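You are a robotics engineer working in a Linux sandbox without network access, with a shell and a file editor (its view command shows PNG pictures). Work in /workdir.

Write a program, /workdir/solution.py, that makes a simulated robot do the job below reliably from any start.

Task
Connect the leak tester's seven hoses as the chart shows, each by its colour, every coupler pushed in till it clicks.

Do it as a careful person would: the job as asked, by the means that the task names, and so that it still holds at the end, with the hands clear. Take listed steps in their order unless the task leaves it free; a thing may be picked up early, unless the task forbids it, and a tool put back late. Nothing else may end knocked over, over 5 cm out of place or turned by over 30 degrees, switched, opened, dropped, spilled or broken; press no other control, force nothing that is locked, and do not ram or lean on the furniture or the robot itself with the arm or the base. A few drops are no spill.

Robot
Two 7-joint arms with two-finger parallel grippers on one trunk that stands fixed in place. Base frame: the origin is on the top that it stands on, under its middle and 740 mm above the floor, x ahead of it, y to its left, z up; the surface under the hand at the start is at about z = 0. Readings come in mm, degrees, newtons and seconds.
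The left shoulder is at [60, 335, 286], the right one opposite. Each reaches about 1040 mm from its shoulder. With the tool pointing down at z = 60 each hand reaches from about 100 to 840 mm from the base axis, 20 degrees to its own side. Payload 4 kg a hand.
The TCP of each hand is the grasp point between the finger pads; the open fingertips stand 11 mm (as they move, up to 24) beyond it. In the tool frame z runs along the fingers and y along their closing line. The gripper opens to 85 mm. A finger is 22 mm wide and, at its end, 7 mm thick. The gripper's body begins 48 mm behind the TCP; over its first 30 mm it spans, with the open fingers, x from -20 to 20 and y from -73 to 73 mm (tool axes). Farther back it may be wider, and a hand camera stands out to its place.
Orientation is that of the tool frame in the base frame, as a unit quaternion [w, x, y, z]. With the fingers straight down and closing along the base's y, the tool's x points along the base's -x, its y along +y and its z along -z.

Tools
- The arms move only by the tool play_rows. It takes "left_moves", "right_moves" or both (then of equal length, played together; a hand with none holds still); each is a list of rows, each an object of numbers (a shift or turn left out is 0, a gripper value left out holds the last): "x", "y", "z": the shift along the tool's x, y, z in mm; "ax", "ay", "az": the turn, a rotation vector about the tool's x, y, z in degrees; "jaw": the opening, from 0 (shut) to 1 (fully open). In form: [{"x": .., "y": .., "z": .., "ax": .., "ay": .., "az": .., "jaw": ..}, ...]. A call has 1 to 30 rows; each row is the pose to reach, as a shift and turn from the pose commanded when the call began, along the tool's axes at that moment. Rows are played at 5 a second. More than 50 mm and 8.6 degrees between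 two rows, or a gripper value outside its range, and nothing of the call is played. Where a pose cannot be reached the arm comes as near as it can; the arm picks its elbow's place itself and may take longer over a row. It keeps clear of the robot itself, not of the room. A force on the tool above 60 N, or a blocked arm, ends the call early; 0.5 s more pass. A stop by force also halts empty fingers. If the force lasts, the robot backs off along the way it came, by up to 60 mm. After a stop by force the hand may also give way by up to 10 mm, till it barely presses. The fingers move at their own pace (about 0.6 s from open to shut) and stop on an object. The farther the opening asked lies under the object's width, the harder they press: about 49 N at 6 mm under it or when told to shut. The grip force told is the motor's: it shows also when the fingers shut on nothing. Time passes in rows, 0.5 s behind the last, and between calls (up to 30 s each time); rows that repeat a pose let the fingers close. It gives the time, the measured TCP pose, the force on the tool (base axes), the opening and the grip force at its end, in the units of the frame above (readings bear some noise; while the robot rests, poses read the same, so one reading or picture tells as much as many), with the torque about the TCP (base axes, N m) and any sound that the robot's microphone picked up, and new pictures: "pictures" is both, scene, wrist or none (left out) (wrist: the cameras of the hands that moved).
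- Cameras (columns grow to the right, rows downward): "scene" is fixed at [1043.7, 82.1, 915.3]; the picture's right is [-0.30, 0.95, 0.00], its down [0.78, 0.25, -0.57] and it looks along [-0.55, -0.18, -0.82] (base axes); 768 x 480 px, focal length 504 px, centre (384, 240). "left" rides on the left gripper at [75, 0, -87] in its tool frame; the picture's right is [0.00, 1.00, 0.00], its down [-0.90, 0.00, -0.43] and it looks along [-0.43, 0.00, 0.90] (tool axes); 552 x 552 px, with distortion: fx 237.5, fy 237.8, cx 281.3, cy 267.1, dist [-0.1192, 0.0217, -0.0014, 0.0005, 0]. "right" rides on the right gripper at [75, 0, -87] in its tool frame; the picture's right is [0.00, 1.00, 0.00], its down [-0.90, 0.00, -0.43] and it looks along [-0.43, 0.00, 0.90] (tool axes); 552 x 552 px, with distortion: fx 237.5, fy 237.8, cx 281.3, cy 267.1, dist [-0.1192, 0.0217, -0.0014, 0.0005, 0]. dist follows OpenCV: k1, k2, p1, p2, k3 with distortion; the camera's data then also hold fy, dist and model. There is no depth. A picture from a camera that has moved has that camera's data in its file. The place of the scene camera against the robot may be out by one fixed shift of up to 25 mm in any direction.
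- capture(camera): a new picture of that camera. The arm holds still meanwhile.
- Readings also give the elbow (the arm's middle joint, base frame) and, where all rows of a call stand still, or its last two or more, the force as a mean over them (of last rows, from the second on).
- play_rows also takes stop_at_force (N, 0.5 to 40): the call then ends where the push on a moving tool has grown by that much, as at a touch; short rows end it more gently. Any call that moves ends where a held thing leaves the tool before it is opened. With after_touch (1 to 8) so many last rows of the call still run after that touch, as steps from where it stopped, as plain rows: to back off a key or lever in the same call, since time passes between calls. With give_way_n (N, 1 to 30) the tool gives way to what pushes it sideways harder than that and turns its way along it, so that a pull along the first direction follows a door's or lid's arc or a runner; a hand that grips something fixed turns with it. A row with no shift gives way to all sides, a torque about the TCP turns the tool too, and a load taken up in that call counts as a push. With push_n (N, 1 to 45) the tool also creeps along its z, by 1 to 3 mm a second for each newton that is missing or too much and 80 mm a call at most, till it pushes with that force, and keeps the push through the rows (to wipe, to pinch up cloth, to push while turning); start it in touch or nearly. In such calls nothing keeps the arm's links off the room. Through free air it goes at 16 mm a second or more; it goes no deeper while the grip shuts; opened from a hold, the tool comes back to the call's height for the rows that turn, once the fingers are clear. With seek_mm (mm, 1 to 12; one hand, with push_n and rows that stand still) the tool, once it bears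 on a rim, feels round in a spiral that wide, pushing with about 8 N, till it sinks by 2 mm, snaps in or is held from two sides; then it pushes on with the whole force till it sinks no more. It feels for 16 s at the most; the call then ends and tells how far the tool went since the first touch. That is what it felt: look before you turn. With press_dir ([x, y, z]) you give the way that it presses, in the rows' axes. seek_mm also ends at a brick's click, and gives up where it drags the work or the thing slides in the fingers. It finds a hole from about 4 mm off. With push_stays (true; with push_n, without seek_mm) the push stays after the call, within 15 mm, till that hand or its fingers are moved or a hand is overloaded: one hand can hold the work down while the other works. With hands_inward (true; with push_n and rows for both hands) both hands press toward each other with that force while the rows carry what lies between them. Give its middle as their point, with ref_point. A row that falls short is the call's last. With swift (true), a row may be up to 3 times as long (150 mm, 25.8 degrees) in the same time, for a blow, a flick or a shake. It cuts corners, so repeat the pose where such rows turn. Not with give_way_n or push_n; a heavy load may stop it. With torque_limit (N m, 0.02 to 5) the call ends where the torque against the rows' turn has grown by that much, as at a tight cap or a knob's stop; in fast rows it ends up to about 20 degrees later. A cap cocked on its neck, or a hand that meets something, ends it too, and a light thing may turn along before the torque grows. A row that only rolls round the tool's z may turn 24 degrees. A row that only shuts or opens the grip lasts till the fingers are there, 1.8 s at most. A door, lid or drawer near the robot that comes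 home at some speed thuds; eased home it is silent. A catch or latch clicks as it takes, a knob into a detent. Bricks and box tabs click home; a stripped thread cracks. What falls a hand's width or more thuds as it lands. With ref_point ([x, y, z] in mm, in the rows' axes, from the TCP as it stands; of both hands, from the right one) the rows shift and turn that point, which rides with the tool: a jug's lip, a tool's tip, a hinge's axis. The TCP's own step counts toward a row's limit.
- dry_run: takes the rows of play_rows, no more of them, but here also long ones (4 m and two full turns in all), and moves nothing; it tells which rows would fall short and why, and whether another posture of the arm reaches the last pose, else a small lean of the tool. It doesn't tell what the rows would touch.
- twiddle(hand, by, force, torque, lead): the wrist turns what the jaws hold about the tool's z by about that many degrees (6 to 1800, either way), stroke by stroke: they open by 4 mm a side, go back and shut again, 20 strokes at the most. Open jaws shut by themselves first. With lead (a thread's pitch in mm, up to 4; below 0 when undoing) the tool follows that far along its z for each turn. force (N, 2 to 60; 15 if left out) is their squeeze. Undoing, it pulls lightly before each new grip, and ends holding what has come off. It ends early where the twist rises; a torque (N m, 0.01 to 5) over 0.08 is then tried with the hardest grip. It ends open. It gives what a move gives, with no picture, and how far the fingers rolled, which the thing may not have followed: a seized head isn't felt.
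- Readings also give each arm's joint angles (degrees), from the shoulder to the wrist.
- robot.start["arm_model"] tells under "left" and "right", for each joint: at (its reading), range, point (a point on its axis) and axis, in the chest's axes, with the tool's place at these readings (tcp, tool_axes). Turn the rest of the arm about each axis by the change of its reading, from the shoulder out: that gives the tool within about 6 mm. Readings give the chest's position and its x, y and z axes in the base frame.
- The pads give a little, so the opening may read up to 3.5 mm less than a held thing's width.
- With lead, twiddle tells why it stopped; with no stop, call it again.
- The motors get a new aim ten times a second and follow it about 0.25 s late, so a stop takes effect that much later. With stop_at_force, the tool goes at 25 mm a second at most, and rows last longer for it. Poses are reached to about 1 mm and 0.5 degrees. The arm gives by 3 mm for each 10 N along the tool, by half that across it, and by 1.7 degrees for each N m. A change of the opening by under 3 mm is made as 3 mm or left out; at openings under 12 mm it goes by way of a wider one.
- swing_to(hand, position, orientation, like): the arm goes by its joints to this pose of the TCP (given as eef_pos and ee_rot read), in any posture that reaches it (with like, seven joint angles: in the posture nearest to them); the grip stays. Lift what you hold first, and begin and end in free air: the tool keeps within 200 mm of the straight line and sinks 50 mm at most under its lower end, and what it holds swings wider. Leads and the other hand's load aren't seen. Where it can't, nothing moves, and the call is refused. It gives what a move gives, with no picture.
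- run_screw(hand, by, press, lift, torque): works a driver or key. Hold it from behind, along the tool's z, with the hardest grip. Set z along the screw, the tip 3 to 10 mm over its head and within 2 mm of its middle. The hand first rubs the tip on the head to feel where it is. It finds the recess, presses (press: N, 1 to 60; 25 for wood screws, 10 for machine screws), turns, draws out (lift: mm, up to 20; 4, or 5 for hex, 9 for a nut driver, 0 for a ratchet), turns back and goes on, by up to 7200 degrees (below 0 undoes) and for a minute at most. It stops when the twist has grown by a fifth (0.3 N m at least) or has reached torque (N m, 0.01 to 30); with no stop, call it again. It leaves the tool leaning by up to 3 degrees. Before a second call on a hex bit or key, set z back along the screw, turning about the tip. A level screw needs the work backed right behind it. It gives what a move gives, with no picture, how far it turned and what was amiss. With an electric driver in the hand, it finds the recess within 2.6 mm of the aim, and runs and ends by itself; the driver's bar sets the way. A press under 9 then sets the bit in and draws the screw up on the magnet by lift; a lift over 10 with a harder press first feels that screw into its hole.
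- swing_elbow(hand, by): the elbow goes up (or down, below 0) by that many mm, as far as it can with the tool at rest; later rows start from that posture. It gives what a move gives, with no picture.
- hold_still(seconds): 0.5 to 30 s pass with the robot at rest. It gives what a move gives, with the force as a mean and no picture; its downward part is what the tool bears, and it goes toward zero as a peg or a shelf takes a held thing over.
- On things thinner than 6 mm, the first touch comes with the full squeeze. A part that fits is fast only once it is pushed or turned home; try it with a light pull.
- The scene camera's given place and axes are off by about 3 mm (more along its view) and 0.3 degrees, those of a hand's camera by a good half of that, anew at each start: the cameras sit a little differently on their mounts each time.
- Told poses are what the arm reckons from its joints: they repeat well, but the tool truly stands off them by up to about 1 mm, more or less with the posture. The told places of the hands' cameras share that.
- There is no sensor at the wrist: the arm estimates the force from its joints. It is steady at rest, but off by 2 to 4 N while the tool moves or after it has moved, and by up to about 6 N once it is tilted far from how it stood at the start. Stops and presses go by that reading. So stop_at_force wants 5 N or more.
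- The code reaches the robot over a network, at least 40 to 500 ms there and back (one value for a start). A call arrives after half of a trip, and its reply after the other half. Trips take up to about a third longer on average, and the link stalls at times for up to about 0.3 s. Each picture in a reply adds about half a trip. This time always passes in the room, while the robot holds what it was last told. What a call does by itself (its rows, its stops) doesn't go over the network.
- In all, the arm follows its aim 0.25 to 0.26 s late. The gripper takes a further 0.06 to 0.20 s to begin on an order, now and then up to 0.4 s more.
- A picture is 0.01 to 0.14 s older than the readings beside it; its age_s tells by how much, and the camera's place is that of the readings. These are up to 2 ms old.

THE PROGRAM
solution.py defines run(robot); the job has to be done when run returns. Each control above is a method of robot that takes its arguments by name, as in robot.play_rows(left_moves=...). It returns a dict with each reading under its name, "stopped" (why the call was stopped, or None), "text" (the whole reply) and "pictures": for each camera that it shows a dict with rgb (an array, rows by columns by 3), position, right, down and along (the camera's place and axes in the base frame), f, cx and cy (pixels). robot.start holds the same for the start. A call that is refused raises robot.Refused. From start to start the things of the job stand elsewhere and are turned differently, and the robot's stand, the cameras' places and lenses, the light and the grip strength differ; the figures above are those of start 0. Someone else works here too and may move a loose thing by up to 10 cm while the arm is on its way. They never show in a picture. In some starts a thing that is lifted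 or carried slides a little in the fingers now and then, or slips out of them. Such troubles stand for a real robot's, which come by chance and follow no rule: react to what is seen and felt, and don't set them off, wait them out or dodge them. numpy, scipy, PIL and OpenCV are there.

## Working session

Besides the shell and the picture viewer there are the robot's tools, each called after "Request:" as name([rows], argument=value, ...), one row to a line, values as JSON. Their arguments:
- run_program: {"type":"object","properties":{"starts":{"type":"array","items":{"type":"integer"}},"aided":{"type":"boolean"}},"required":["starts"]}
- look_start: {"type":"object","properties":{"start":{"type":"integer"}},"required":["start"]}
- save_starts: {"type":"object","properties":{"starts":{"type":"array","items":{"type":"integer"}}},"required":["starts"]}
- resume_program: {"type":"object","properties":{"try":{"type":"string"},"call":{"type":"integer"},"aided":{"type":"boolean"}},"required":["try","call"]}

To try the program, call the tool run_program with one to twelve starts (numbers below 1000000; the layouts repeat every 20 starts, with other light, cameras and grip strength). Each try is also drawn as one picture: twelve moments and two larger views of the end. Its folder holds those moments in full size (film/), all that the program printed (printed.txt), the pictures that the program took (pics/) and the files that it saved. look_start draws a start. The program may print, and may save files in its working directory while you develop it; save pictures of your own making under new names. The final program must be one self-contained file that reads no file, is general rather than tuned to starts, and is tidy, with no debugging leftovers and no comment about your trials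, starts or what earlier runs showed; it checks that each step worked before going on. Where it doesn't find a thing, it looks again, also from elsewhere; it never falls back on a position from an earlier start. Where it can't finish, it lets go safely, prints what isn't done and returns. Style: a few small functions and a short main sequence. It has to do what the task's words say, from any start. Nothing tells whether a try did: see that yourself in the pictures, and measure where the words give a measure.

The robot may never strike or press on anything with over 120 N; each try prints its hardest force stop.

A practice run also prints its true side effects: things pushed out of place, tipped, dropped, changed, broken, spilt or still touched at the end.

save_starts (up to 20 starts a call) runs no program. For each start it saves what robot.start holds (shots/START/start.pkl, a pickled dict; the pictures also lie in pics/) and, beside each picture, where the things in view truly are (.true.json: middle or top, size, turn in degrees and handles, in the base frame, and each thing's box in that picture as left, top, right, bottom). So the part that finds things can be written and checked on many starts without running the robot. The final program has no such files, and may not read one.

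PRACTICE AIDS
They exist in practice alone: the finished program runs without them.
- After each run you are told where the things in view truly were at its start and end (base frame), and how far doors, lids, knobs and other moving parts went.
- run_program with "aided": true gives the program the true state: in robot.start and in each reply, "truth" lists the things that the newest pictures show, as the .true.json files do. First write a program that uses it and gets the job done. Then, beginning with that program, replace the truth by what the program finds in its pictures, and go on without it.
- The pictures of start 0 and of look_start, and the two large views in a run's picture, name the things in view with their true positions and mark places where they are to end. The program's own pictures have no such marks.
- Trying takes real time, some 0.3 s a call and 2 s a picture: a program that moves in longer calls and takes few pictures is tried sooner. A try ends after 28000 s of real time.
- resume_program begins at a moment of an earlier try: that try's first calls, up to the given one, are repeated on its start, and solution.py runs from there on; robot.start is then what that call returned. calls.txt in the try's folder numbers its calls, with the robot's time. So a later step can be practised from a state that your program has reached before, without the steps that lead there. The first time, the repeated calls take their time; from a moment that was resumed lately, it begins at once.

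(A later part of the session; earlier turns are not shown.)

View /workdir/v/a.png

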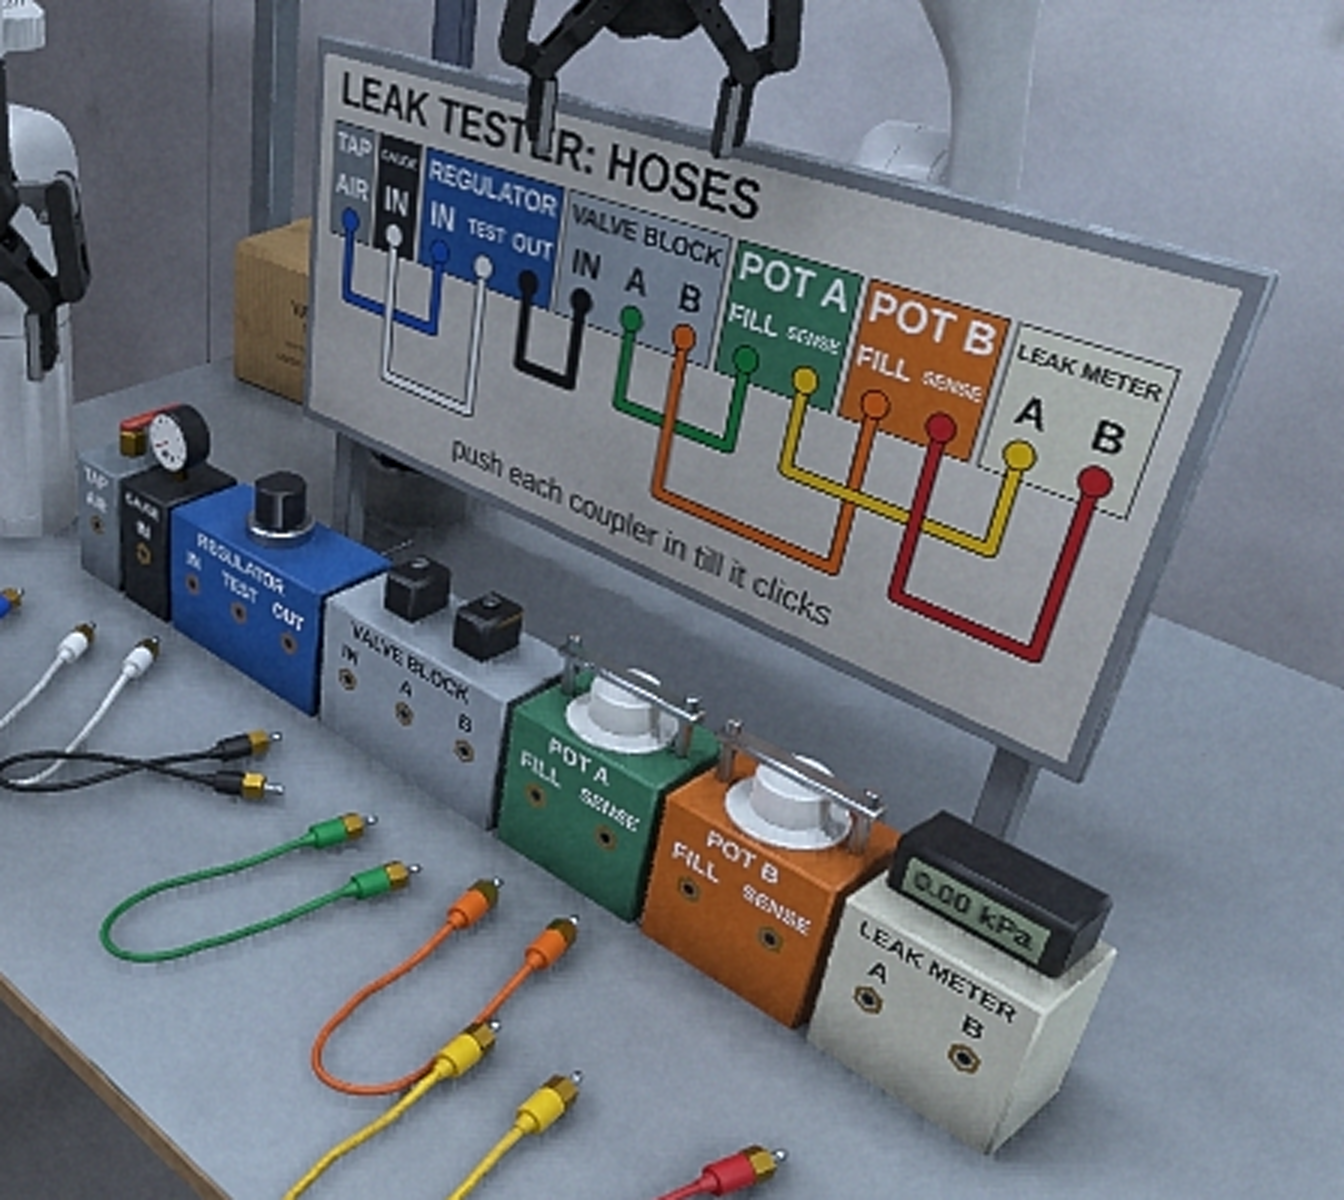

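```bash
cd /workdir; cat > dev.py <<'EOF'
import pickle, json, numpy as np, cv2
def load(i): return pickle.load(open(f'/workdir/shots/{i}/start.pkl','rb'))
def ray(cam,u,v):
    p=np.array([[[u,v]]],float)
    K=np.array([[cam['f'],0,cam['cx']],[0,cam.get('fy',cam['f']),cam['cy']],[0,0,1]])
    d=np.array(cam.get('dist',np.zeros(5)),float)
    x,y=cv2.undistortPointsIter(p,K,d,None,None,(3,50,1e-9))[0,0]
    return x*np.array(cam['right'])+y*np.array(cam['down'])+np.array(cam['along'])
def onz(cam,u,v,z):
    r=ray(cam,u,v);p=np.array(cam['position']);return p+r*(z-p[2])/r[2]
def onplane(cam,u,v,p0,n):
    r=ray(cam,u,v);p=np.array(cam['position']);return p+r*((p0-p)@n)/(r@n)
EOF
python3 -c "
from dev import *
np.set_printoptions(precision=1,suppress=True)
c=load(10)['pictures']['scene']
def P(x,y): return (320+(x+.5)/3-.5,(y+.5)/3-.5)
a=onz(c,*P(82,565),0);b=onz(c,*P(990,1155),0);print(a,b,np.linalg.norm(a-b), onz(c,*P(1058,1095),0))
e=(b-a)/np.linalg.norm(b-a);n=np.array([e[1],-e[0],0]);print(np.degrees(np.arctan2(e[1],e[0])))
for x,y in [(97,524),(143,553),(192,582),(239,612),(290,644),(347,679),(404,713),(464,751),(535,794),(604,838),(688,888),(770,938),(868,998),(964,1057),(1038,1016),(848,905),(80,455)]:
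    q=onplane(c,*P(x,y),a,n);print(((q-a)@e).round(1),q[2].round(1))
for d in (130,150,170):
  print(d,[np.array([(q-a)@e,q[2]]) for q in [onplane(c,*P(x,y),a-n*d,n) for x,y in [(319,39),(1270,275),(1078,782),(304,415)]]])
import json
for i in range(20):
    s=load(i);print(i,s['left_eef_pos'],s['right_eef_pos'],s['left_ee_rot'],s['right_ee_rot'],s['pictures']['scene']['position'],s['pictures']['scene']['f'],s['pictures']['right']['f'],s['pictures']['left']['f'],s['pictures']['left']['rgb'].shape, s['chest position'])
"

```

```text
[ 111.2 -251.3    0. ] [672.5 299.6   0. ] 786.5000438498123 [627.3 347.1   0. ]
44.46415482215566
23.5 46.8
83.5 46.2
143.5 47.2
197.8 46.3
253.2 45.9
311.2 46.0
365.5 46.8
419.2 46.0
478.2 46.5
531.7 45.5
591.7 46.7
645.8 47.0
705.4 47.2
758.9 47.2
783.1 93.9
681.6 94.4
3.9 99.0
130 [array([117.3, 405.6]), array([722.4, 406.5]), array([722.5, 136.3]), array([117.8, 135.8])]
150 [array([ 95.8, 399.6]), array([716.2, 400.6]), array([716.3, 123.5]), array([ 96.2, 122.9])]
170 [array([ 74.2, 393.6]), array([709.9, 394.6]), array([710.1, 110.7]), array([ 74.7, 110.1])]
0 [430.9, 159.8, 381.4] [486.9, -241.1, 329.6] [0.001, 0.0, 1.0, -0.001] [0.0, 0.001, 1.0, 0.0] [1043.7   82.1  915.3] 503.5 237.5 237.5 (552, 552, 3) [-0.0, -0.0, 285.7]
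1 [451.6, 85.6, 305.4] [332.8, -175.3, 387.2] [0.0, 0.0, 1.0, 0.0] [0.0, 0.0, 1.0, 0.0] [1273.7  262.   472.4] 578.7 237.5 237.5 (552, 552, 3) [0.1, 0.1, 286.0]
2 [435.0, 148.9, 359.4] [392.7, -240.1, 303.4] [0.0, 0.0, 1.0, 0.0] [0.0, 0.001, 1.0, 0.0] [1072.6 -130.   908.4] 495.8 237.5 237.5 (552, 552, 3) [0.1, 0.2, 285.9]
3 [405.5, 216.8, 330.5] [430.6, -161.1, 394.2] [0.001, 0.0, 1.0, -0.001] [0.0, 0.0, 1.0, 0.0] [1154.1 -121.3  797.2] 471.8 237.5 237.5 (552, 552, 3) [-0.0, -0.1, 285.8]
4 [437.8, 141.0, 351.2] [472.6, -268.6, 325.6] [0.0, -0.001, 1.0, 0.0] [0.001, 0.0, 1.0, 0.0] [1088.4    7.1  873.5] 515.1 237.5 237.5 (552, 552, 3) [-0.0, -0.1, 285.8]
5 [364.5, 91.7, 374.3] [373.1, -267.8, 388.3] [0.0, 0.0, 1.0, 0.001] [-0.001, 0.0, 1.0, 0.0] [ 511.6 -685.9  886.3] 451.5 237.5 237.5 (552, 552, 3) [0.0, 0.1, 285.7]
6 [437.6, 140.3, 331.3] [483.4, -248.9, 319.2] [0.0, 0.001, 1.0, 0.0] [0.0, 0.0, 1.0, 0.0] [1220.7  -25.2  768.5] 505.2 237.5 237.5 (552, 552, 3) [0.0, -0.0, 285.8]
7 [539.1, 62.9, 305.3] [355.5, -291.4, 346.8] [-0.001, 0.001, 1.0, -0.001] [0.0, 0.0, 1.0, 0.0] [1040.6   19.9  927.8] 443.4 237.5 237.5 (552, 552, 3) [0.1, -0.0, 285.8]
8 [359.2, 110.6, 396.8] [476.4, -262.8, 350.1] [0.0, 0.001, 1.0, 0.0] [0.001, 0.0, 1.0, 0.001] [1242.8  -98.7  696.5] 486.4 237.5 237.5 (552, 552, 3) [0.0, -0.1, 285.9]
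9 [539.9, 62.7, 316.7] [383.4, -255.2, 379.9] [0.0, 0.0, 1.0, 0.0] [0.002, 0.001, 1.0, -0.001] [1292.1   28.1  644.7] 531.2 237.5 237.5 (552, 552, 3) [0.1, 0.1, 285.7]
10 [368.0, 78.8, 403.4] [471.1, -271.0, 307.1] [0.0, 0.0, 1.0, 0.0] [0.0, 0.0, 1.0, -0.001] [1264.8  -43.4  641.8] 543.0 237.5 237.5 (552, 552, 3) [0.2, -0.1, 285.9]
11 [454.2, 69.9, 400.2] [451.7, -301.7, 332.0] [0.0, 0.0, 1.0, -0.001] [0.001, 0.0, 1.0, 0.0] [1141.4 -648.3  680.6] 500.0 237.5 237.5 (552, 552, 3) [-0.0, -0.2, 285.8]
12 [449.0, 100.7, 319.0] [312.1, -210.1, 390.5] [0.0, 0.0, 1.0, 0.0] [0.0, 0.0, 1.0, 0.0] [1327.   -80.8  653.3] 573.6 237.5 237.5 (552, 552, 3) [0.1, 0.0, 285.8]
13 [364.9, 93.4, 384.2] [445.3, -311.4, 382.9] [0.001, 0.0, 1.0, 0.001] [0.0, 0.0, 1.0, 0.0] [1250.8  181.   700.5] 526.0 237.5 237.5 (552, 552, 3) [-0.0, 0.0, 285.8]
14 [372.6, 270.7, 339.5] [366.7, -86.0, 397.3] [0.001, 0.0, 1.0, -0.001] [0.001, 0.0, 1.0, 0.0] [1281.8   50.8  646.2] 506.0 237.5 237.5 (552, 552, 3) [0.3, 0.1, 285.9]
15 [435.7, 147.6, 326.2] [414.8, -198.5, 373.8] [0.0, 0.0, 1.0, 0.0] [0.001, 0.001, 1.0, 0.0] [1417.4  -21.  1112.8] 659.4 237.5 237.5 (552, 552, 3) [-0.0, 0.1, 285.7]
16 [362.7, 101.0, 370.9] [371.6, -270.8, 360.8] [0.0, 0.0, 1.0, 0.0] [0.0, 0.0, 1.0, 0.0] [1608.7  200.2 1383. ] 659.4 237.5 237.5 (552, 552, 3) [0.1, 0.1, 285.7]
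17 [445.4, 117.6, 354.6] [483.9, -247.6, 325.0] [0.0, 0.0, 1.0, 0.0] [0.0, 0.002, 1.0, 0.0] [1201.5  368.   444.1] 583.4 237.5 237.5 (552, 552, 3) [-0.1, 0.1, 285.9]
18 [439.1, 135.6, 366.3] [409.6, -209.0, 373.6] [0.0, 0.0, 1.0, 0.0] [0.001, 0.0, 1.0, 0.0] [1141.3  300.8  738.2] 485.6 237.5 237.5 (552, 552, 3) [0.1, -0.0, 285.9]
19 [453.3, 75.7, 346.6] [459.2, -291.0, 336.1] [0.0, 0.001, 1.0, 0.0] [0.0, 0.001, 1.0, 0.0] [1121.8   77.7  880.1] 494.3 237.5 237.5 (552, 552, 3) [0.0, 0.0, 285.9]
```

```bash
cd /workdir; cat > solution.py <<'EOF'
import numpy as np, pickle, time
from scipy.spatial.transform import Rotation as Rot
np.set_printoptions(precision=1,suppress=True,linewidth=160)
LOG=[]
def qmat(q): return Rot.from_quat([q[1],q[2],q[3],q[0]]).as_matrix()
class Hand:
    def __init__(s,robot,name):
        s.r=robot;s.n=name;s.last=robot.start
    @property
    def p(s): return np.array(s.last[s.n+'_eef_pos'],float)
    @property
    def R(s): return qmat(s.last[s.n+'_ee_rot'])
    def rows(s,rows,**k):
        t=time.time()
        s.last=s.r.play_rows(**{s.n+'_moves':rows},**k)
        LOG.append((s.n,rows,k,s.last))
        print(s.n,round(time.time()-t,1),'t',s.last['time'],s.p,s.last[s.n+'_joint angles'],s.last[s.n+'_contact_force'],s.last['stopped'])
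        return s.last
    def go(s,p,R,jaw=None,step=40,**k):
        p0,R0=s.p,s.R
        d=R0.T@(np.array(p)-p0);w=Rot.from_matrix(R0.T@R).as_rotvec(degrees=True)
        n=int(max(1,np.ceil(np.linalg.norm(d)/step),np.ceil(np.linalg.norm(w)/8)))
        rows=[]
        for i in range(1,n+1):
            r=dict(zip(['x','y','z','ax','ay','az'],map(float,np.r_[d,w]*i/n)))
            if jaw is not None:r['jaw']=jaw
            rows.append(r)
        return s.rows(rows,**k)
def frame(yaw,pitch=0,roll=0):
    n=np.array([np.cos(np.radians(yaw)),np.sin(np.radians(yaw)),0]);z=np.array([0,0,-1.])
    R=np.c_[n,np.cross(z,n),z]
    return R@Rot.from_euler('XY',[roll,-pitch],degrees=True).as_matrix()
def run(robot):
    a=np.array([111.2,-251.3,0]);yaw=44.46
    e=np.array([np.cos(np.radians(yaw)),np.sin(np.radians(yaw)),0]);n=np.array([e[1],-e[0],0])
    T=lambda s,d,z:a+s*e+d*n+[0,0,z]
    h=Hand(robot,'right')
    print(h.last['right_joint angles'])
    h.rows([{'az':22.5*i} for i in range(1,11)])
    print(h.R)
    R=frame(yaw-90)
    h.go(T(300,200,280),frame(yaw-90,15),pictures='both')
    h.go(T(300,100,180),R,pictures='wrist')
    h.go(T(180,100,180),R,pictures='wrist')
    h.go(T(500,100,180),R,pictures='wrist')
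    h.go(T(580,100,130),frame(yaw-90,15),pictures='both')
    h.go(T(365,70,50),R,jaw=0.4,pictures='both')
    h.go(T(365,70,50),frame(yaw-90,15),jaw=0.2,pictures='both')
    h.go(T(200,70,50),frame(yaw-90,15),jaw=0.2,pictures='wrist')
    h.go(T(450,130,50),frame(yaw-90,0),jaw=0.4,pictures='wrist')
    print(h.last['text'])
    pickle.dump(LOG,open('log.pkl','wb'))
EOF
```

```text
(no output)
```

Request:
run_program(starts=[10], aided=true)

```text
start 10: the program ran to its end; ended at 23 s after 10 calls; force stops 0; side effects: none; picture: runs/003_start10/film.png
truly, at the start (base frame, mm): blue hose middle [304.0, -381.0, 3.0]; blue coupler middle [203.0, -360.0, 8.0], turned 64.0 degrees; blue coupler middle [226.0, -314.0, 8.0], turned 64.0 degrees; white hose middle [375.0, -253.0, 4.0]; white coupler middle [272.0, -248.0, 8.0], turned 73.0 degrees; white coupler middle [287.0, -199.0, 8.0], turned 72.0 degrees; black hose middle [427.0, -207.0, 10.0]; black coupler middle [389.0, -116.0, 8.0], turned -150.0 degrees; black coupler middle [433.0, -114.0, 9.0], turned 168.0 degrees; green hose middle [547.0, -124.0, 4.0]; green coupler middle [473.0, -52.0, 8.0], turned 31.0 degrees; green coupler middle [518.0, -25.0, 8.0], turned 31.0 degrees; orange hose middle [627.0, -9.0, 3.0]; orange coupler middle [533.0, 29.0, 8.0], turned 55.0 degrees; orange coupler middle [562.0, 72.0, 8.0], turned 55.0 degrees; yellow hose middle [742.0, -22.0, 4.0]
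truly, at the end (base frame, mm): blue hose middle [304.0, -381.0, 3.0]; blue coupler middle [203.0, -360.0, 8.0], turned 64.0 degrees; blue coupler middle [226.0, -314.0, 8.0], turned 64.0 degrees; white hose middle [375.0, -253.0, 4.0]; white coupler middle [272.0, -248.0, 8.0], turned 73.0 degrees; white coupler middle [287.0, -199.0, 8.0], turned 72.0 degrees; black hose middle [427.0, -207.0, 10.0]; black coupler middle [389.0, -116.0, 8.0], turned -150.0 degrees; black coupler middle [433.0, -114.0, 9.0], turned 168.0 degrees; green hose middle [547.0, -124.0, 4.0]; green coupler middle [473.0, -52.0, 8.0], turned 31.0 degrees; green coupler middle [518.0, -25.0, 8.0], turned 31.0 degrees; orange hose middle [627.0, -9.0, 3.0]; orange coupler middle [533.0, 29.0, 8.0], turned 55.0 degrees; orange coupler middle [562.0, 72.0, 8.0], turned 55.0 degrees; yellow hose middle [742.0, -22.0, 4.0]
[-36.4, 31.2, -72.5, 87.2, 29.8, 83.5, 142.9]
right 5.5 t 3.8 [ 471.  -271.   307.2] [57.9, 28.5, 78.0, 90.4, -27.9, 83.9, -23.4] [1.0, 0.7, 0.2] None
[[ 0.7 -0.7  0. ]
 [-0.7 -0.7 -0. ]
 [ 0.  -0.  -1. ]]
right 3.5 t 5.0 [ 465.6 -183.4  280. ] [50.4, 35.2, 68.3, 84.8, -39.4, 95.3, -26.6] [0.9, 0.0, 1.3] None
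right 3.0 t 6.5 [ 394.2 -112.2  180.4] [81.1, 37.4, 75.2, 107.8, -39.4, 67.2, -37.4] [1.4, -0.1, 0.9] None
right 3.9 t 8.5 [ 310.8 -197.1  179.7] [94.9, 25.1, 89.9, 127.2, -30.6, 57.0, -32.8] [0.7, 0.8, -0.8] None
right 8.6 t 13.3 [537.   28.8 180.9] [52.4, 47.2, 34.2, 63.5, -25.3, 76.0, -66.4] [0.9, 0.2, 0.9] None
right 3.9 t 14.6 [595.2  83.2 130.2] [36.4, 64.4, 21.5, 33.9, -33.5, 89.0, -69.2] [0.5, -0.5, 1.3] None
right 5.6 t 17.4 [422.  -44.9  49.1] [55.3, 41.7, 26.0, 103.6, -26.2, 40.7, -60.4] [0.7, 0.2, 0.3] None
right 4.6 t 19.2 [419.4 -45.5  50.5] [38.9, 42.4, 15.8, 101.1, -34.5, 47.9, -46.3] [0.4, -0.4, 1.4] None
right 3.6 t 20.9 [ 303.1 -161.6   50.2] [29.4, 31.3, 12.7, 130.3, -39.9, 32.6, -27.3] [1.0, -0.3, 1.0] None
right 4.0 t 22.9 [524.1 -29.2  49.3] [47.5, 50.5, 26.5, 82.7, -25.4, 53.0, -59.6] [0.4, -0.6, -0.1] None
time: 22.9
left_eef_pos: [368.0, 78.9, 403.3]
left_ee_rot: [0.0, 0.0, 1.0, 0.0]
left_contact_force: [-0.1, 0.1, -0.2]
left_wrist_torque: [0.04, -0.04, 0.01]
left_opening: 85.1
left_finger_force: 0.0
left_joint angles: [43.0, 11.3, 5.2, 76.1, -1.0, 92.6, 142.0]
left_elbow: [124.0, 276.9, 698.1]
right_eef_pos: [524.1, -29.2, 49.3]
right_ee_rot: [0.002, 0.922, -0.388, -0.001]
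right_contact_force: [0.4, -0.6, -0.1]
right_wrist_torque: [-0.13, 0.02, -0.06]
right_opening: 34.4
right_finger_force: 0.1
right_joint angles: [47.5, 50.5, 26.5, 82.7, -25.4, 53.0, -59.6]
right_elbow: [284.9, -93.1, 550.8]
right joints allow a turn about the tool's z of: [10.0, -290.0]
chest position: [0.2, -0.1, 285.9]
chest axes: [[1.0, 0.0, 0.0], [0.0, 1.0, 0.0], [0.0, 0.0, 1.0]]
```

```bash
cd /workdir; ls -R runs/003_start10 | head -80; cat runs/003_start10/calls.txt; python3 -c "
import cv2,numpy as np,glob
f=sorted(glob.glob('runs/003_start10/pics/*right.png'));print(f)
ims=[cv2.imread(x) for x in f][-9:]
cv2.imwrite('v/a.png',np.vstack([np.hstack(ims[i:i+3]) for i in (0,3,6)]))
"
```

```text
runs/003_start10:
calls.txt
film
film.png
log.pkl
pics
printed.txt
solution.py

runs/003_start10/film:
00_0s.png
01_5s.png
02_5s.png
03_13s.png
04_13s.png
05_15s.png
06_15s.png
07_17s.png
08_17s.png
09_19s.png
10_19s.png
11_23s.png

runs/003_start10/pics:
000_left.json
000_left.png
000_right.json
000_right.png
000_scene.json
000_scene.png
002_right.json
002_right.png
002_scene.json
002_scene.png
003_right.json
003_right.png
004_right.json
004_right.png
005_right.json
005_right.png
007_right.json
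007_right.png
007_scene.json
007_scene.png
008_right.json
008_right.png
008_scene.json
008_scene.png
009_right.json
009_right.png
009_scene.json
009_scene.png
010_right.json
010_right.png
011_right.json
011_right.png
1 3.8 s play_rows
2 5.0 s play_rows
3 6.5 s play_rows
4 8.5 s play_rows
5 13.3 s play_rows
6 14.6 s play_rows
7 17.4 s play_rows
8 19.2 s play_rows
9 20.9 s play_rows
10 22.9 s play_rows
['runs/003_start10/pics/000_right.png', 'runs/003_start10/pics/002_right.png', 'runs/003_start10/pics/003_right.png', 'runs/003_start10/pics/004_right.png', 'runs/003_start10/pics/005_right.png', 'runs/003_start10/pics/007_right.png', 'runs/003_start10/pics/008_right.png', 'runs/003_start10/pics/009_right.png', 'runs/003_start10/pics/010_right.png', 'runs/003_start10/pics/011_right.png']
```

View /workdir/v/a.png

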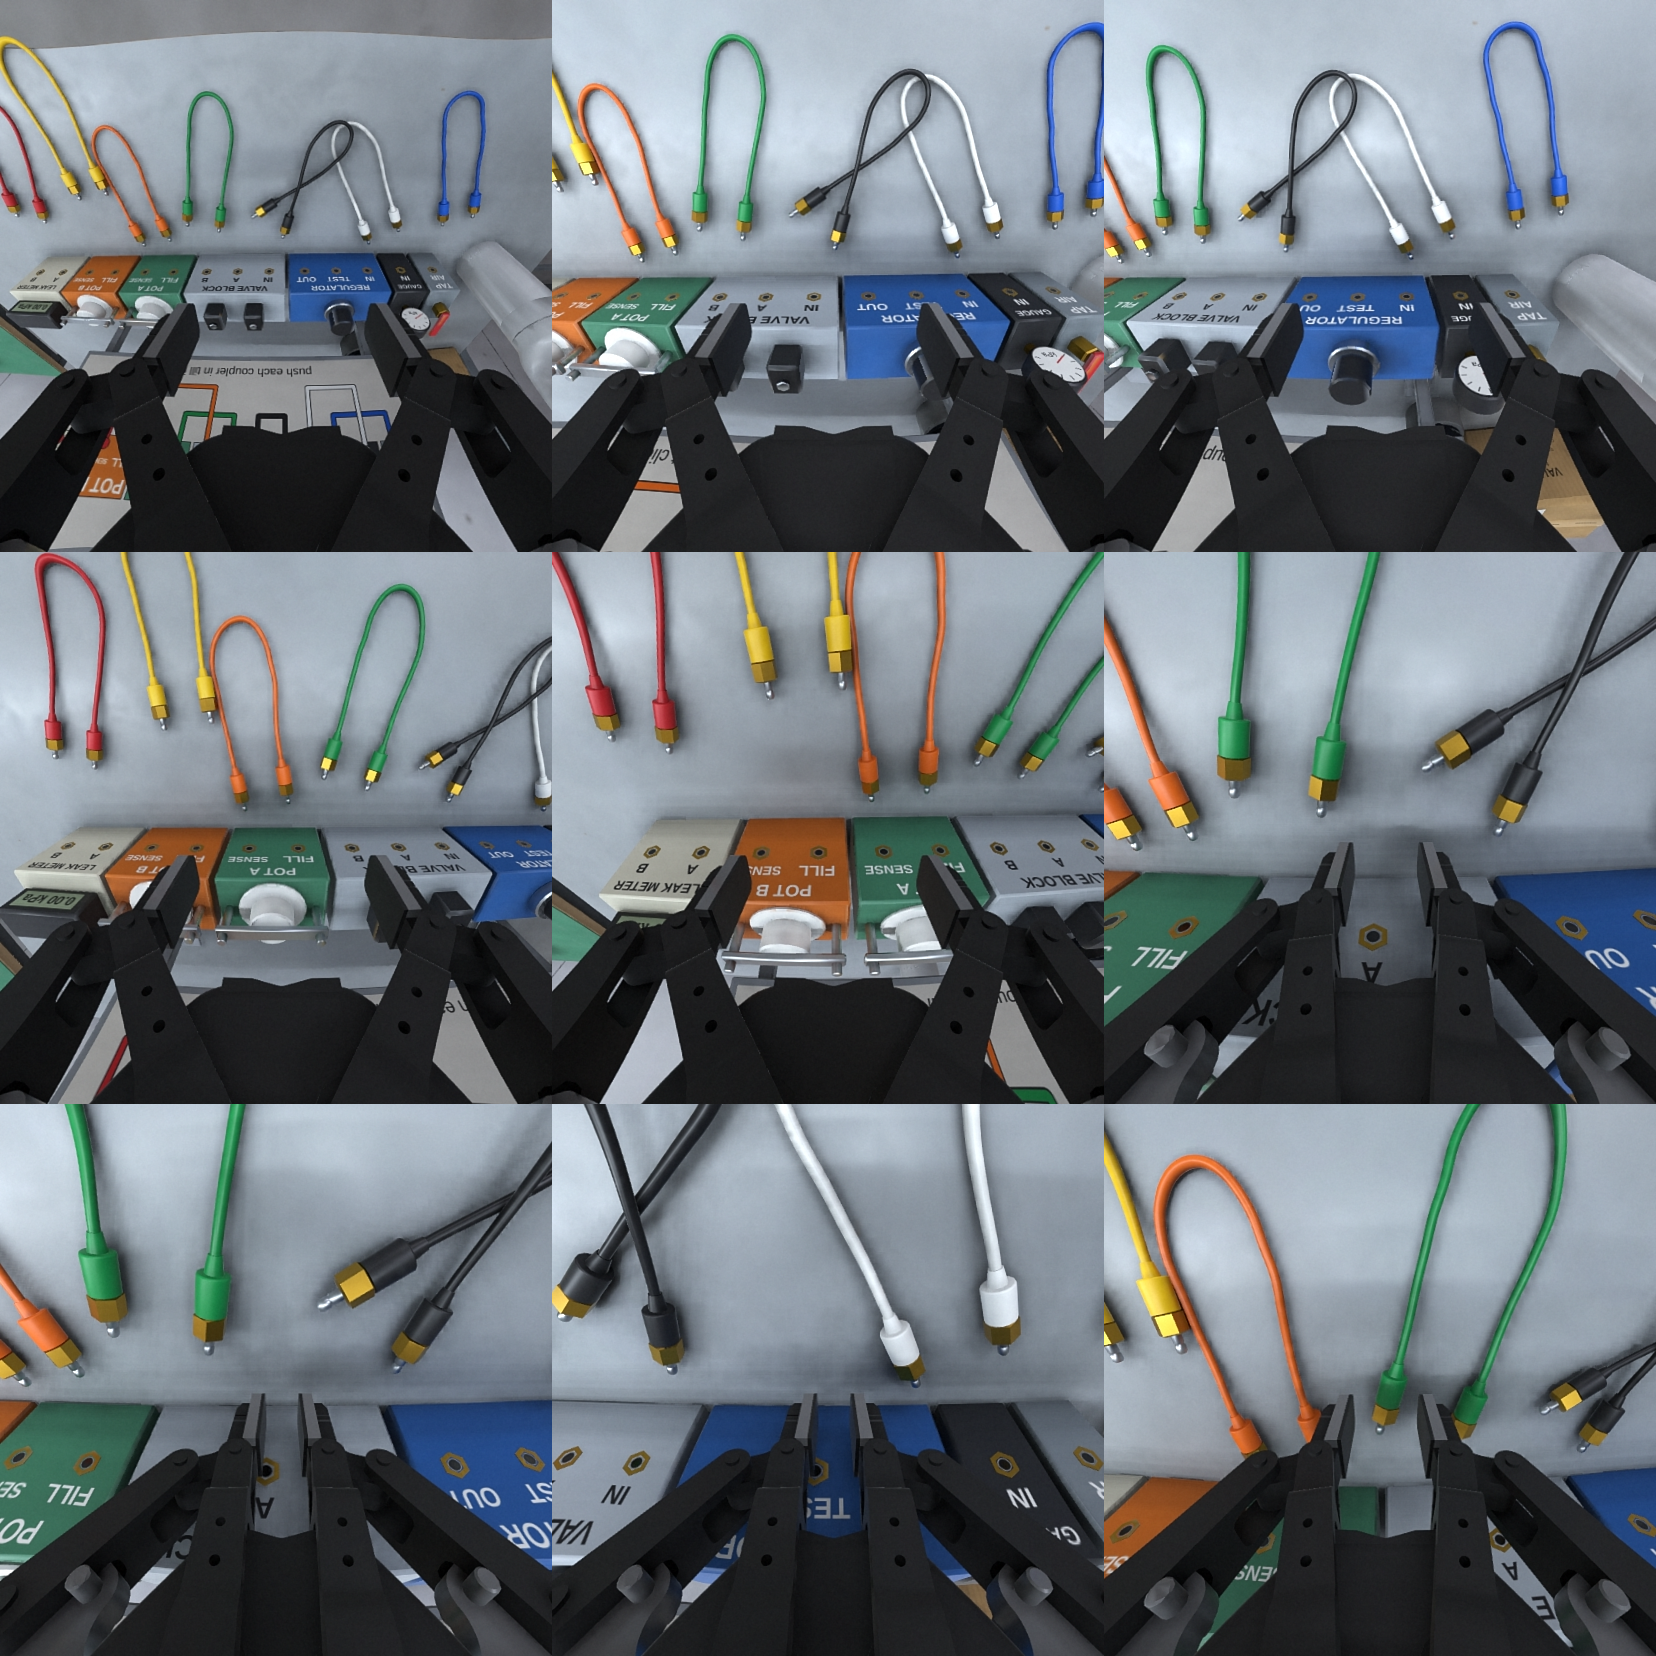

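View /workdir/runs/003_start10/film.png

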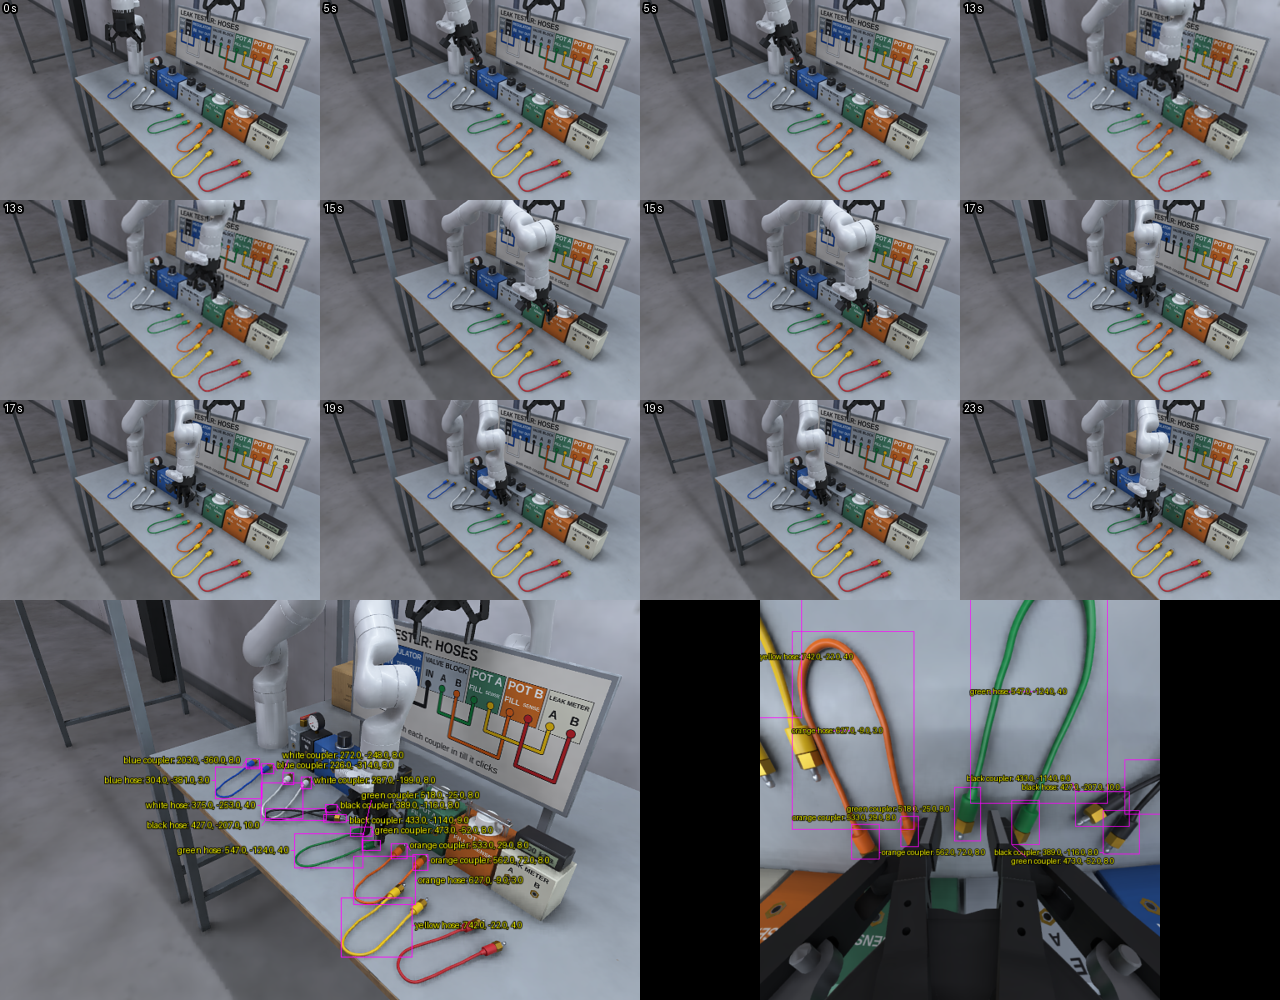

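```bash
cd /workdir; cat >> dev.py <<'EOF'
def project(cam,P):
    P=np.asarray(P,float)-np.array(cam['position'])
    z=P@np.array(cam['along']);x=P@np.array(cam['right'])/z;y=P@np.array(cam['down'])/z
    k1,k2,p1,p2,k3=cam.get('dist',np.zeros(5));r=x*x+y*y;g=1+r*(k1+r*(k2+r*k3))
    return np.stack([cam['cx']+cam['f']*(x*g+2*p1*x*y+p2*(r+2*x*x)),cam['cy']+cam.get('fy',cam['f'])*(y*g+p1*(r+2*y*y)+2*p2*x*y)],-1)
def rect(cam,o,eu,ev,us,vs):
    P=o+us[None,:,None]*eu+vs[:,None,None]*ev
    m=project(cam,P).astype(np.float32)
    return cv2.remap(cam['rgb'],m[...,0],m[...,1],cv2.INTER_CUBIC)
def pic(path):
    c=json.load(open(path+'.json'));c={k:(np.array(v) if isinstance(v,list) else v) for k,v in c.items()}
    c['rgb']=cv2.imread(path+'.png')[...,::-1].copy();return c
def save(name,im): cv2.imwrite('/workdir/v/'+name+'.png',im[...,::-1])
def tri(obs):
    A=np.zeros((3,3));b=np.zeros(3)
    for cam,u,v in obs:
        r=ray(cam,u,v);r/=np.linalg.norm(r);M=np.eye(3)-np.outer(r,r);A+=M;b+=M@np.array(cam['position'])
    return np.linalg.solve(A,b)
np.set_printoptions(precision=1,suppress=True,linewidth=170)
EOF
python3 -c "
from dev import *
from scipy.optimize import least_squares
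D='runs/003_start10/pics/'
C=[pic(D+f'{i:03d}_right') for i in (2,3,4,5,7,8,9,10,11)]
a=np.array([111.2,-251.3,0]);yaw=44.46
e=np.array([np.cos(np.radians(yaw)),np.sin(np.radians(yaw)),0]);n=np.array([e[1],-e[0],0])
obs={6:[(0,239,271),(1,755-552,296),(2,1217-1104,298),(3,399,851-552),(4,1051-552,847-552),(5,1373-1104,936-552),(6,267,1471-1104)],
 8:[(3,289,851-552),(4,942-552,849-552),(5,1184-1104,927-552),(6,83,1463-1104)],
 4:[(1,869-552,297),(2,1309-1104,297),(5,1571-1104,926-552),(6,455,1463-1104)],
 3:[(1,916-552,296),(2,1357-1104,297),(7,818-552,1472-1104)],
 1:[(1,1015-552,294),(2,1462-1104,296),(7,1005-552,1464-1104)],
 12:[(3,97,850-552),(4,700-552,852-552)],}
for k,o in obs.items():
    p=tri([(C[i],u,v) for i,u,v in o]);print(k,p,(p-a)@e,(p-a)@n,[project(C[i],p)-[u,v] for i,u,v in o])
"

```

```text
6 [405.6 -16.4  56. ] 374.6951167941648 38.527737735304015 [array([-2.2,  0.9]), array([8.7, 0.5]), array([-2.8, -1.7]), array([-0.1, -4.1]), array([-3. ,  0.9]), array([0. , 2.8]), array([-2.1,  4.5])]
8 [483.5  65.5  52.7] 487.6335223795856 34.69182133299246 [array([ 5.5, -2.3]), array([-5.7,  1.9]), array([-3.6,  0.4]), array([-0.2,  0.7])]
4 [325.5 -93.2  52.6] 263.69615249064043 37.25574882720169 [array([-0.7, -1.5]), array([1.1, 0. ]), array([0.2, 0.8]), array([-0.6,  2.2])]
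3 [ 287.8 -129.2   52.2] 211.57422479736238 36.50203713297946 [array([-0.1, -0.7]), array([1.2, 0.6]), array([-2.2,  0.3])]
1 [ 208.5 -209.4   54. ] 98.8043091539639 38.25101790431595 [array([-3.5, -1.4]), array([1.5, 0.4]), array([3.2, 3.1])]
12 [639.5 220.4  56.5] 707.4710597684017 33.33426543515857 [array([ 3.3, -1.8]), array([-3.4,  2.7])]
```

```bash
cd /workdir; python3 -c "
from dev import *
D='runs/003_start10/pics/'
C=[pic(D+f'{i:03d}_right') for i in (2,3,4,5,7,8,9,10,11)]
print([c['age_s'] for c in C])
a=np.array([111.2,-251.3,0]);yaw=44.46
e=np.array([np.cos(np.radians(yaw)),np.sin(np.radians(yaw)),0]);n=np.array([e[1],-e[0],0])
ims=[rect(c,a+36*n,e,np.array([0,0,1.]),np.arange(-10,830,.5),np.arange(95,10,-.5)) for c in C]
save('a',np.vstack(ims))
"

```

```text
[0.101, 0.097, 0.105, 0.087, 0.1, 0.082, 0.106, 0.091, 0.092]
```

View /workdir/v/a.png

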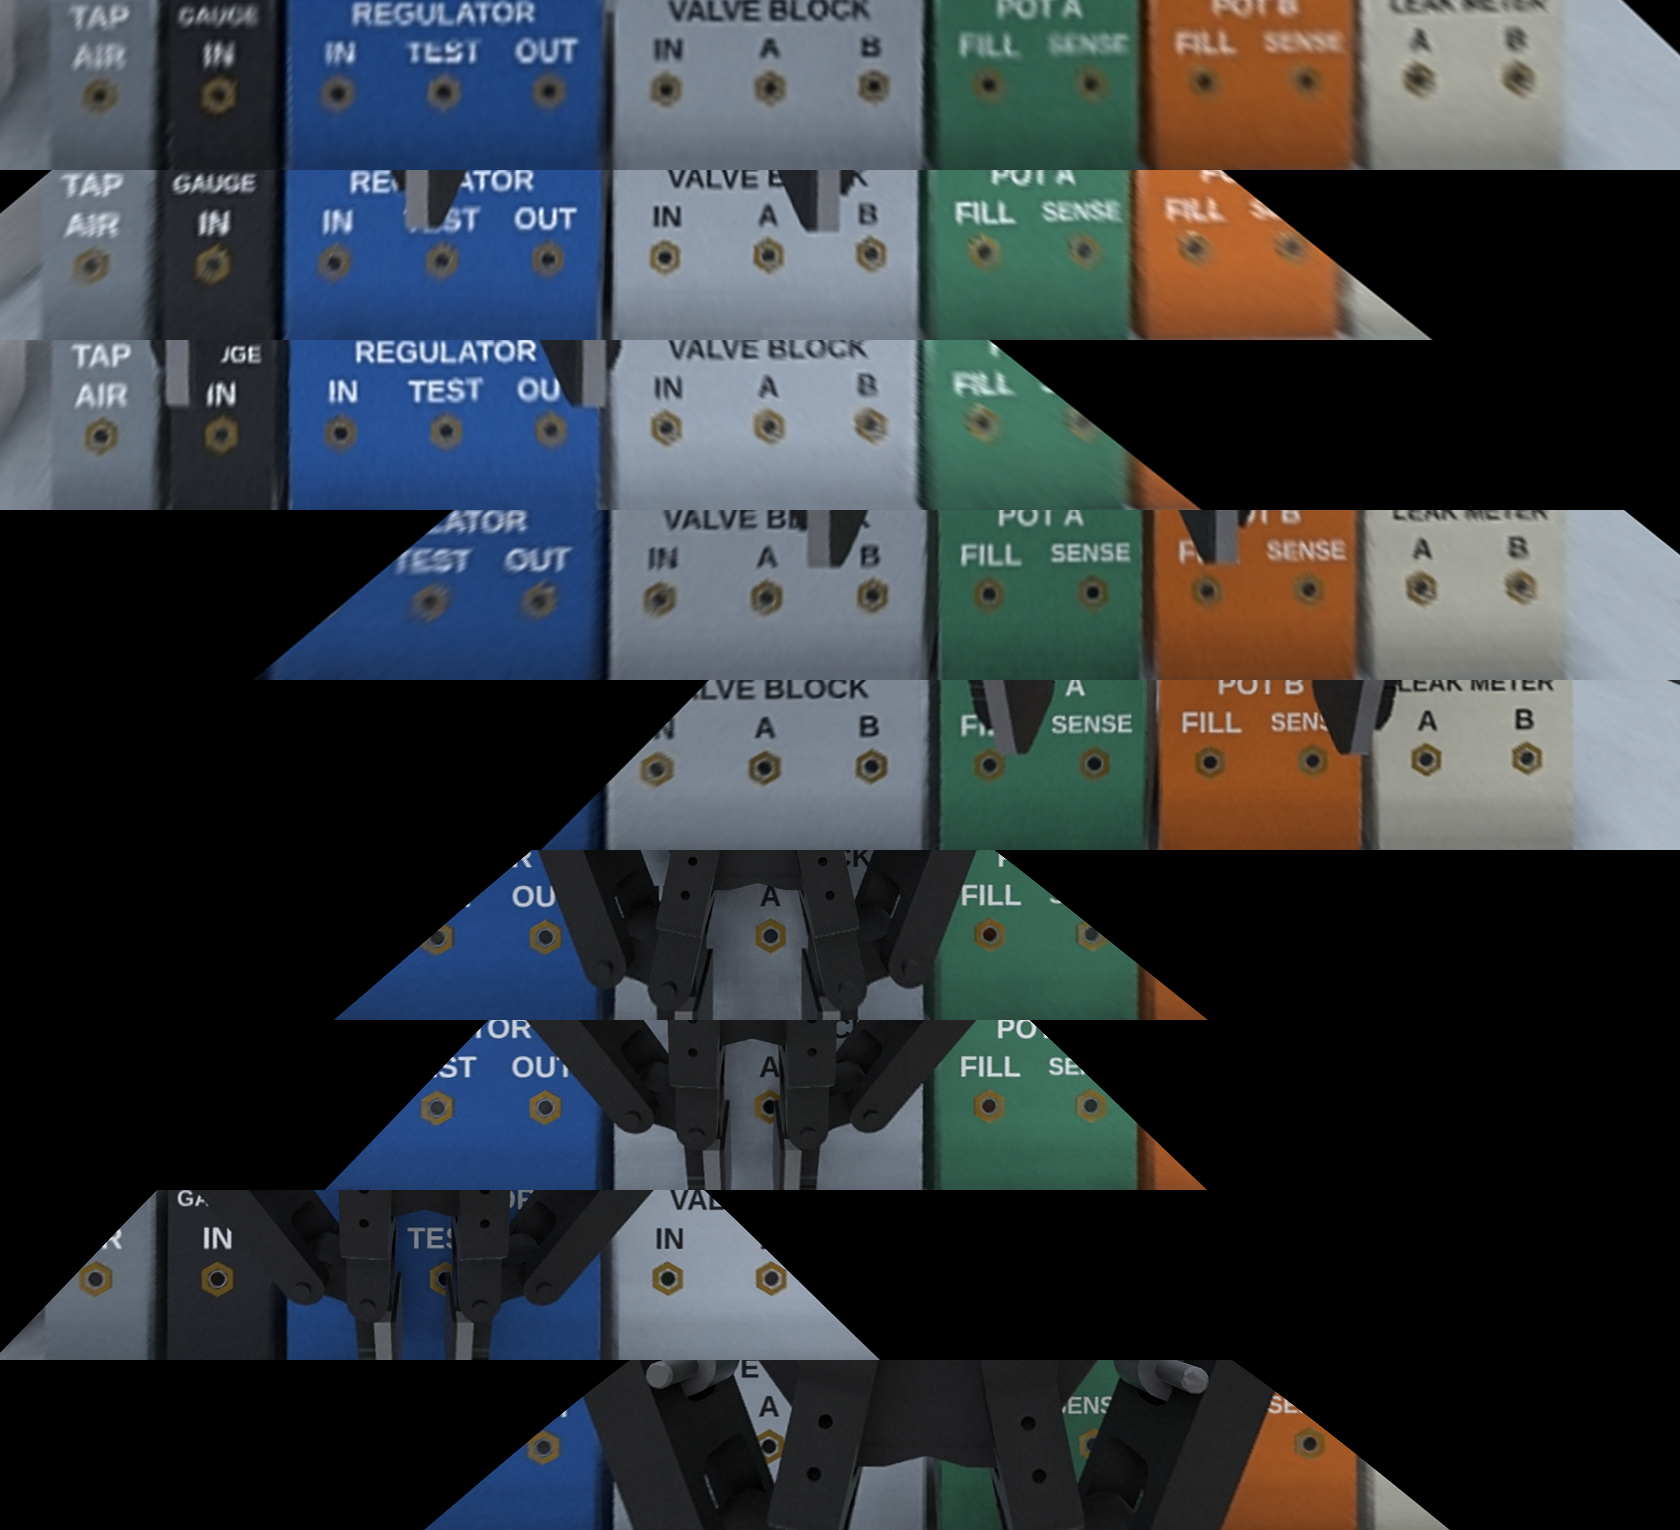

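```bash
cd /workdir; cat > t1.py <<'EOF'
from dev import *
from scipy.optimize import least_squares
from scipy.spatial.transform import Rotation as Rot
D='runs/003_start10/pics/'
C=[pic(D+f'{i:03d}_right') for i in (2,3,4,5,7,8,9,10,11)]
a=np.array([111.2,-251.3,0]);yaw=44.46
e=np.array([np.cos(np.radians(yaw)),np.sin(np.radians(yaw)),0]);n=np.array([e[1],-e[0],0]);Z=np.array([0,0,1.])
S=np.array([97,218,339,443,547,667,770,872,989,1093,1208,1310,1424,1524])/2-10
g=np.arange(-10,10.1,.5);r=np.hypot(g[:,None],g[None])
obs=[]
for ci,c in enumerate(C):
    for k,s in enumerate(S):
        w=np.arange(-20,20.1,.5)
        im=rect(c,a+36*n+s*e+52*Z,e,Z,w,w).astype(np.float32)
        y=np.minimum(im[...,0],im[...,1]*1.3)-im[...,2]
        f=im.mean(2)
        t=((r>4.8)&(r<7.5)).astype(np.float32)
        t2=np.where(r<3.2,-1,np.where(r<7,1,0)).astype(np.float32); t2[(r>=3.2)&(r<7)]*=(r<3.2).sum()/((r>=3.2)&(r<7)).sum()
        t2/=(r<3.2).sum()
        m=cv2.filter2D(f,-1,t2)
        m2=np.abs(cv2.matchTemplate(y,t,cv2.TM_CCOEFF_NORMED))
        m=m[20:-20,20:-20]*m2
        j,i=np.unravel_index(m.argmax(),m.shape)
        if m.max()>12 and 0<i<40 and 0<j<40:
            di=(m[j,i-1]-m[j,i+1])/(2*(m[j,i-1]-2*m[j,i]+m[j,i+1]));dj=(m[j-1,i]-m[j+1,i])/(2*(m[j-1,i]-2*m[j,i]+m[j+1,i]))
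            P=a+36*n+(s+(i+di-20)*.5)*e+(52+(j+dj-20)*.5)*Z
            obs.append((ci,k,project(c,P)))
print(len(obs))
def cam(c,x):
    R=np.c_[c['right'],c['down'],c['along']];R2=R@Rot.from_rotvec(x[:3],degrees=True).as_matrix()
    return dict(c,right=R2[:,0],down=R2[:,1],along=R2[:,2],position=c['position']+R@x[3:6])
def pts(x):
    return a+x[6:20,None]*e+(x[20]+x[21]*(x[6:20,None]-400)/400)*n+x[22]*Z
def res(x):
    P=pts(x);return np.r_[np.concatenate([project(cam(C[ci],x),P[k])-uv for ci,k,uv in obs]),x[:3]/.17*.3,x[3:6]/1.5*.3]
o=least_squares(res,np.r_[np.zeros(6),S,36,0,52],loss='soft_l1',f_scale=.3)
np.set_printoptions(precision=2)
print(o.x[:6],o.x[20:],o.x[6:20]-o.x[6],np.diff(o.x[6:20]));print(np.median(abs(o.fun)))
print(pts(o.x)[[0,-1]])
R=o.fun[:-6].reshape(-1,2)
for ci in range(9):print(ci,' '.join(f'{k}:{u:.1f},{v:.1f}' for (c,k,_),(u,v) in zip(obs,R) if c==ci))
x=o.x
ims=[rect(cam(C[i],x),np.array([518,-25,8.]),np.array([np.cos(np.radians(121)),np.sin(np.radians(121)),0]),np.array([np.cos(np.radians(31)),np.sin(np.radians(31)),0]),np.arange(-50,50,.125),np.arange(15,-15,-.125)) for i in (1,3,4,5,6,8)]
for im in ims:
    for k in range(0,800,80): im[:12,k]=255;im[-12:,k]=255
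    for k in range(0,240,40): im[k,:12]=255
save('a',np.vstack([np.hstack(ims[i:i+2]) for i in (0,2,4)]))
EOF
python3 t1.py
```

```text
62
[-0.   -0.22  0.04 -0.17 -0.27  2.11] [35.49 -3.98 50.48] [  0.    58.4  117.33 168.5  220.87 278.98 331.09 383.1  441.37 493.33 524.27 570.38 662.   714.15] [58.4  58.93 51.17 52.37 58.11 52.11 52.01 58.27 51.96 30.94 46.11 91.62 52.15]
0.19109044080860826
[[ 170.16 -248.12   50.48]
 [ 674.9   257.15   50.48]]
0 0:1.1,0.0 1:0.9,0.1 2:0.5,0.1 3:0.9,0.1 4:0.7,0.1 5:0.7,0.1 6:0.6,0.1 7:0.6,0.0 8:0.5,0.0 9:0.4,0.1 12:-0.0,-0.1 13:-0.1,-0.2
1 0:-0.1,-0.2 1:-0.0,-0.2 2:-0.6,-0.1 3:0.4,-0.3 4:0.2,-0.2 5:0.0,-0.2 6:-0.1,-0.3 7:-0.2,-0.2 8:-0.6,-0.2 9:-1.0,-0.2
2 0:0.9,-0.2 1:0.8,-0.1 2:0.1,-0.0 3:0.9,-0.1 4:0.5,0.0 5:0.3,-0.0 6:0.2,0.0 7:-0.0,-0.1 8:-0.1,0.0
3 3:-0.6,-0.0 4:-0.4,0.1 5:-0.3,0.3 6:-0.2,0.3 7:-0.0,0.1 8:-0.1,0.2 9:0.0,0.3 12:-0.3,0.2 13:-0.3,0.3
4 5:0.0,0.3 6:-0.1,0.1 7:0.0,-0.1 8:-0.1,-0.2 9:0.1,-0.4 12:0.2,-0.9 13:0.4,-0.9
5 4:-0.5,-0.2 6:0.8,-0.1 8:1.2,0.1
6 3:-0.0,-0.1 4:-0.1,-0.1 6:-0.4,-0.0 8:-0.1,0.1 9:-0.1,0.1
7 0:-0.5,-0.4 1:-0.5,-0.1 3:-0.5,0.4 5:-0.2,0.9 6:-0.4,1.1
8 4:0.2,1.0 6:0.3,0.5
```

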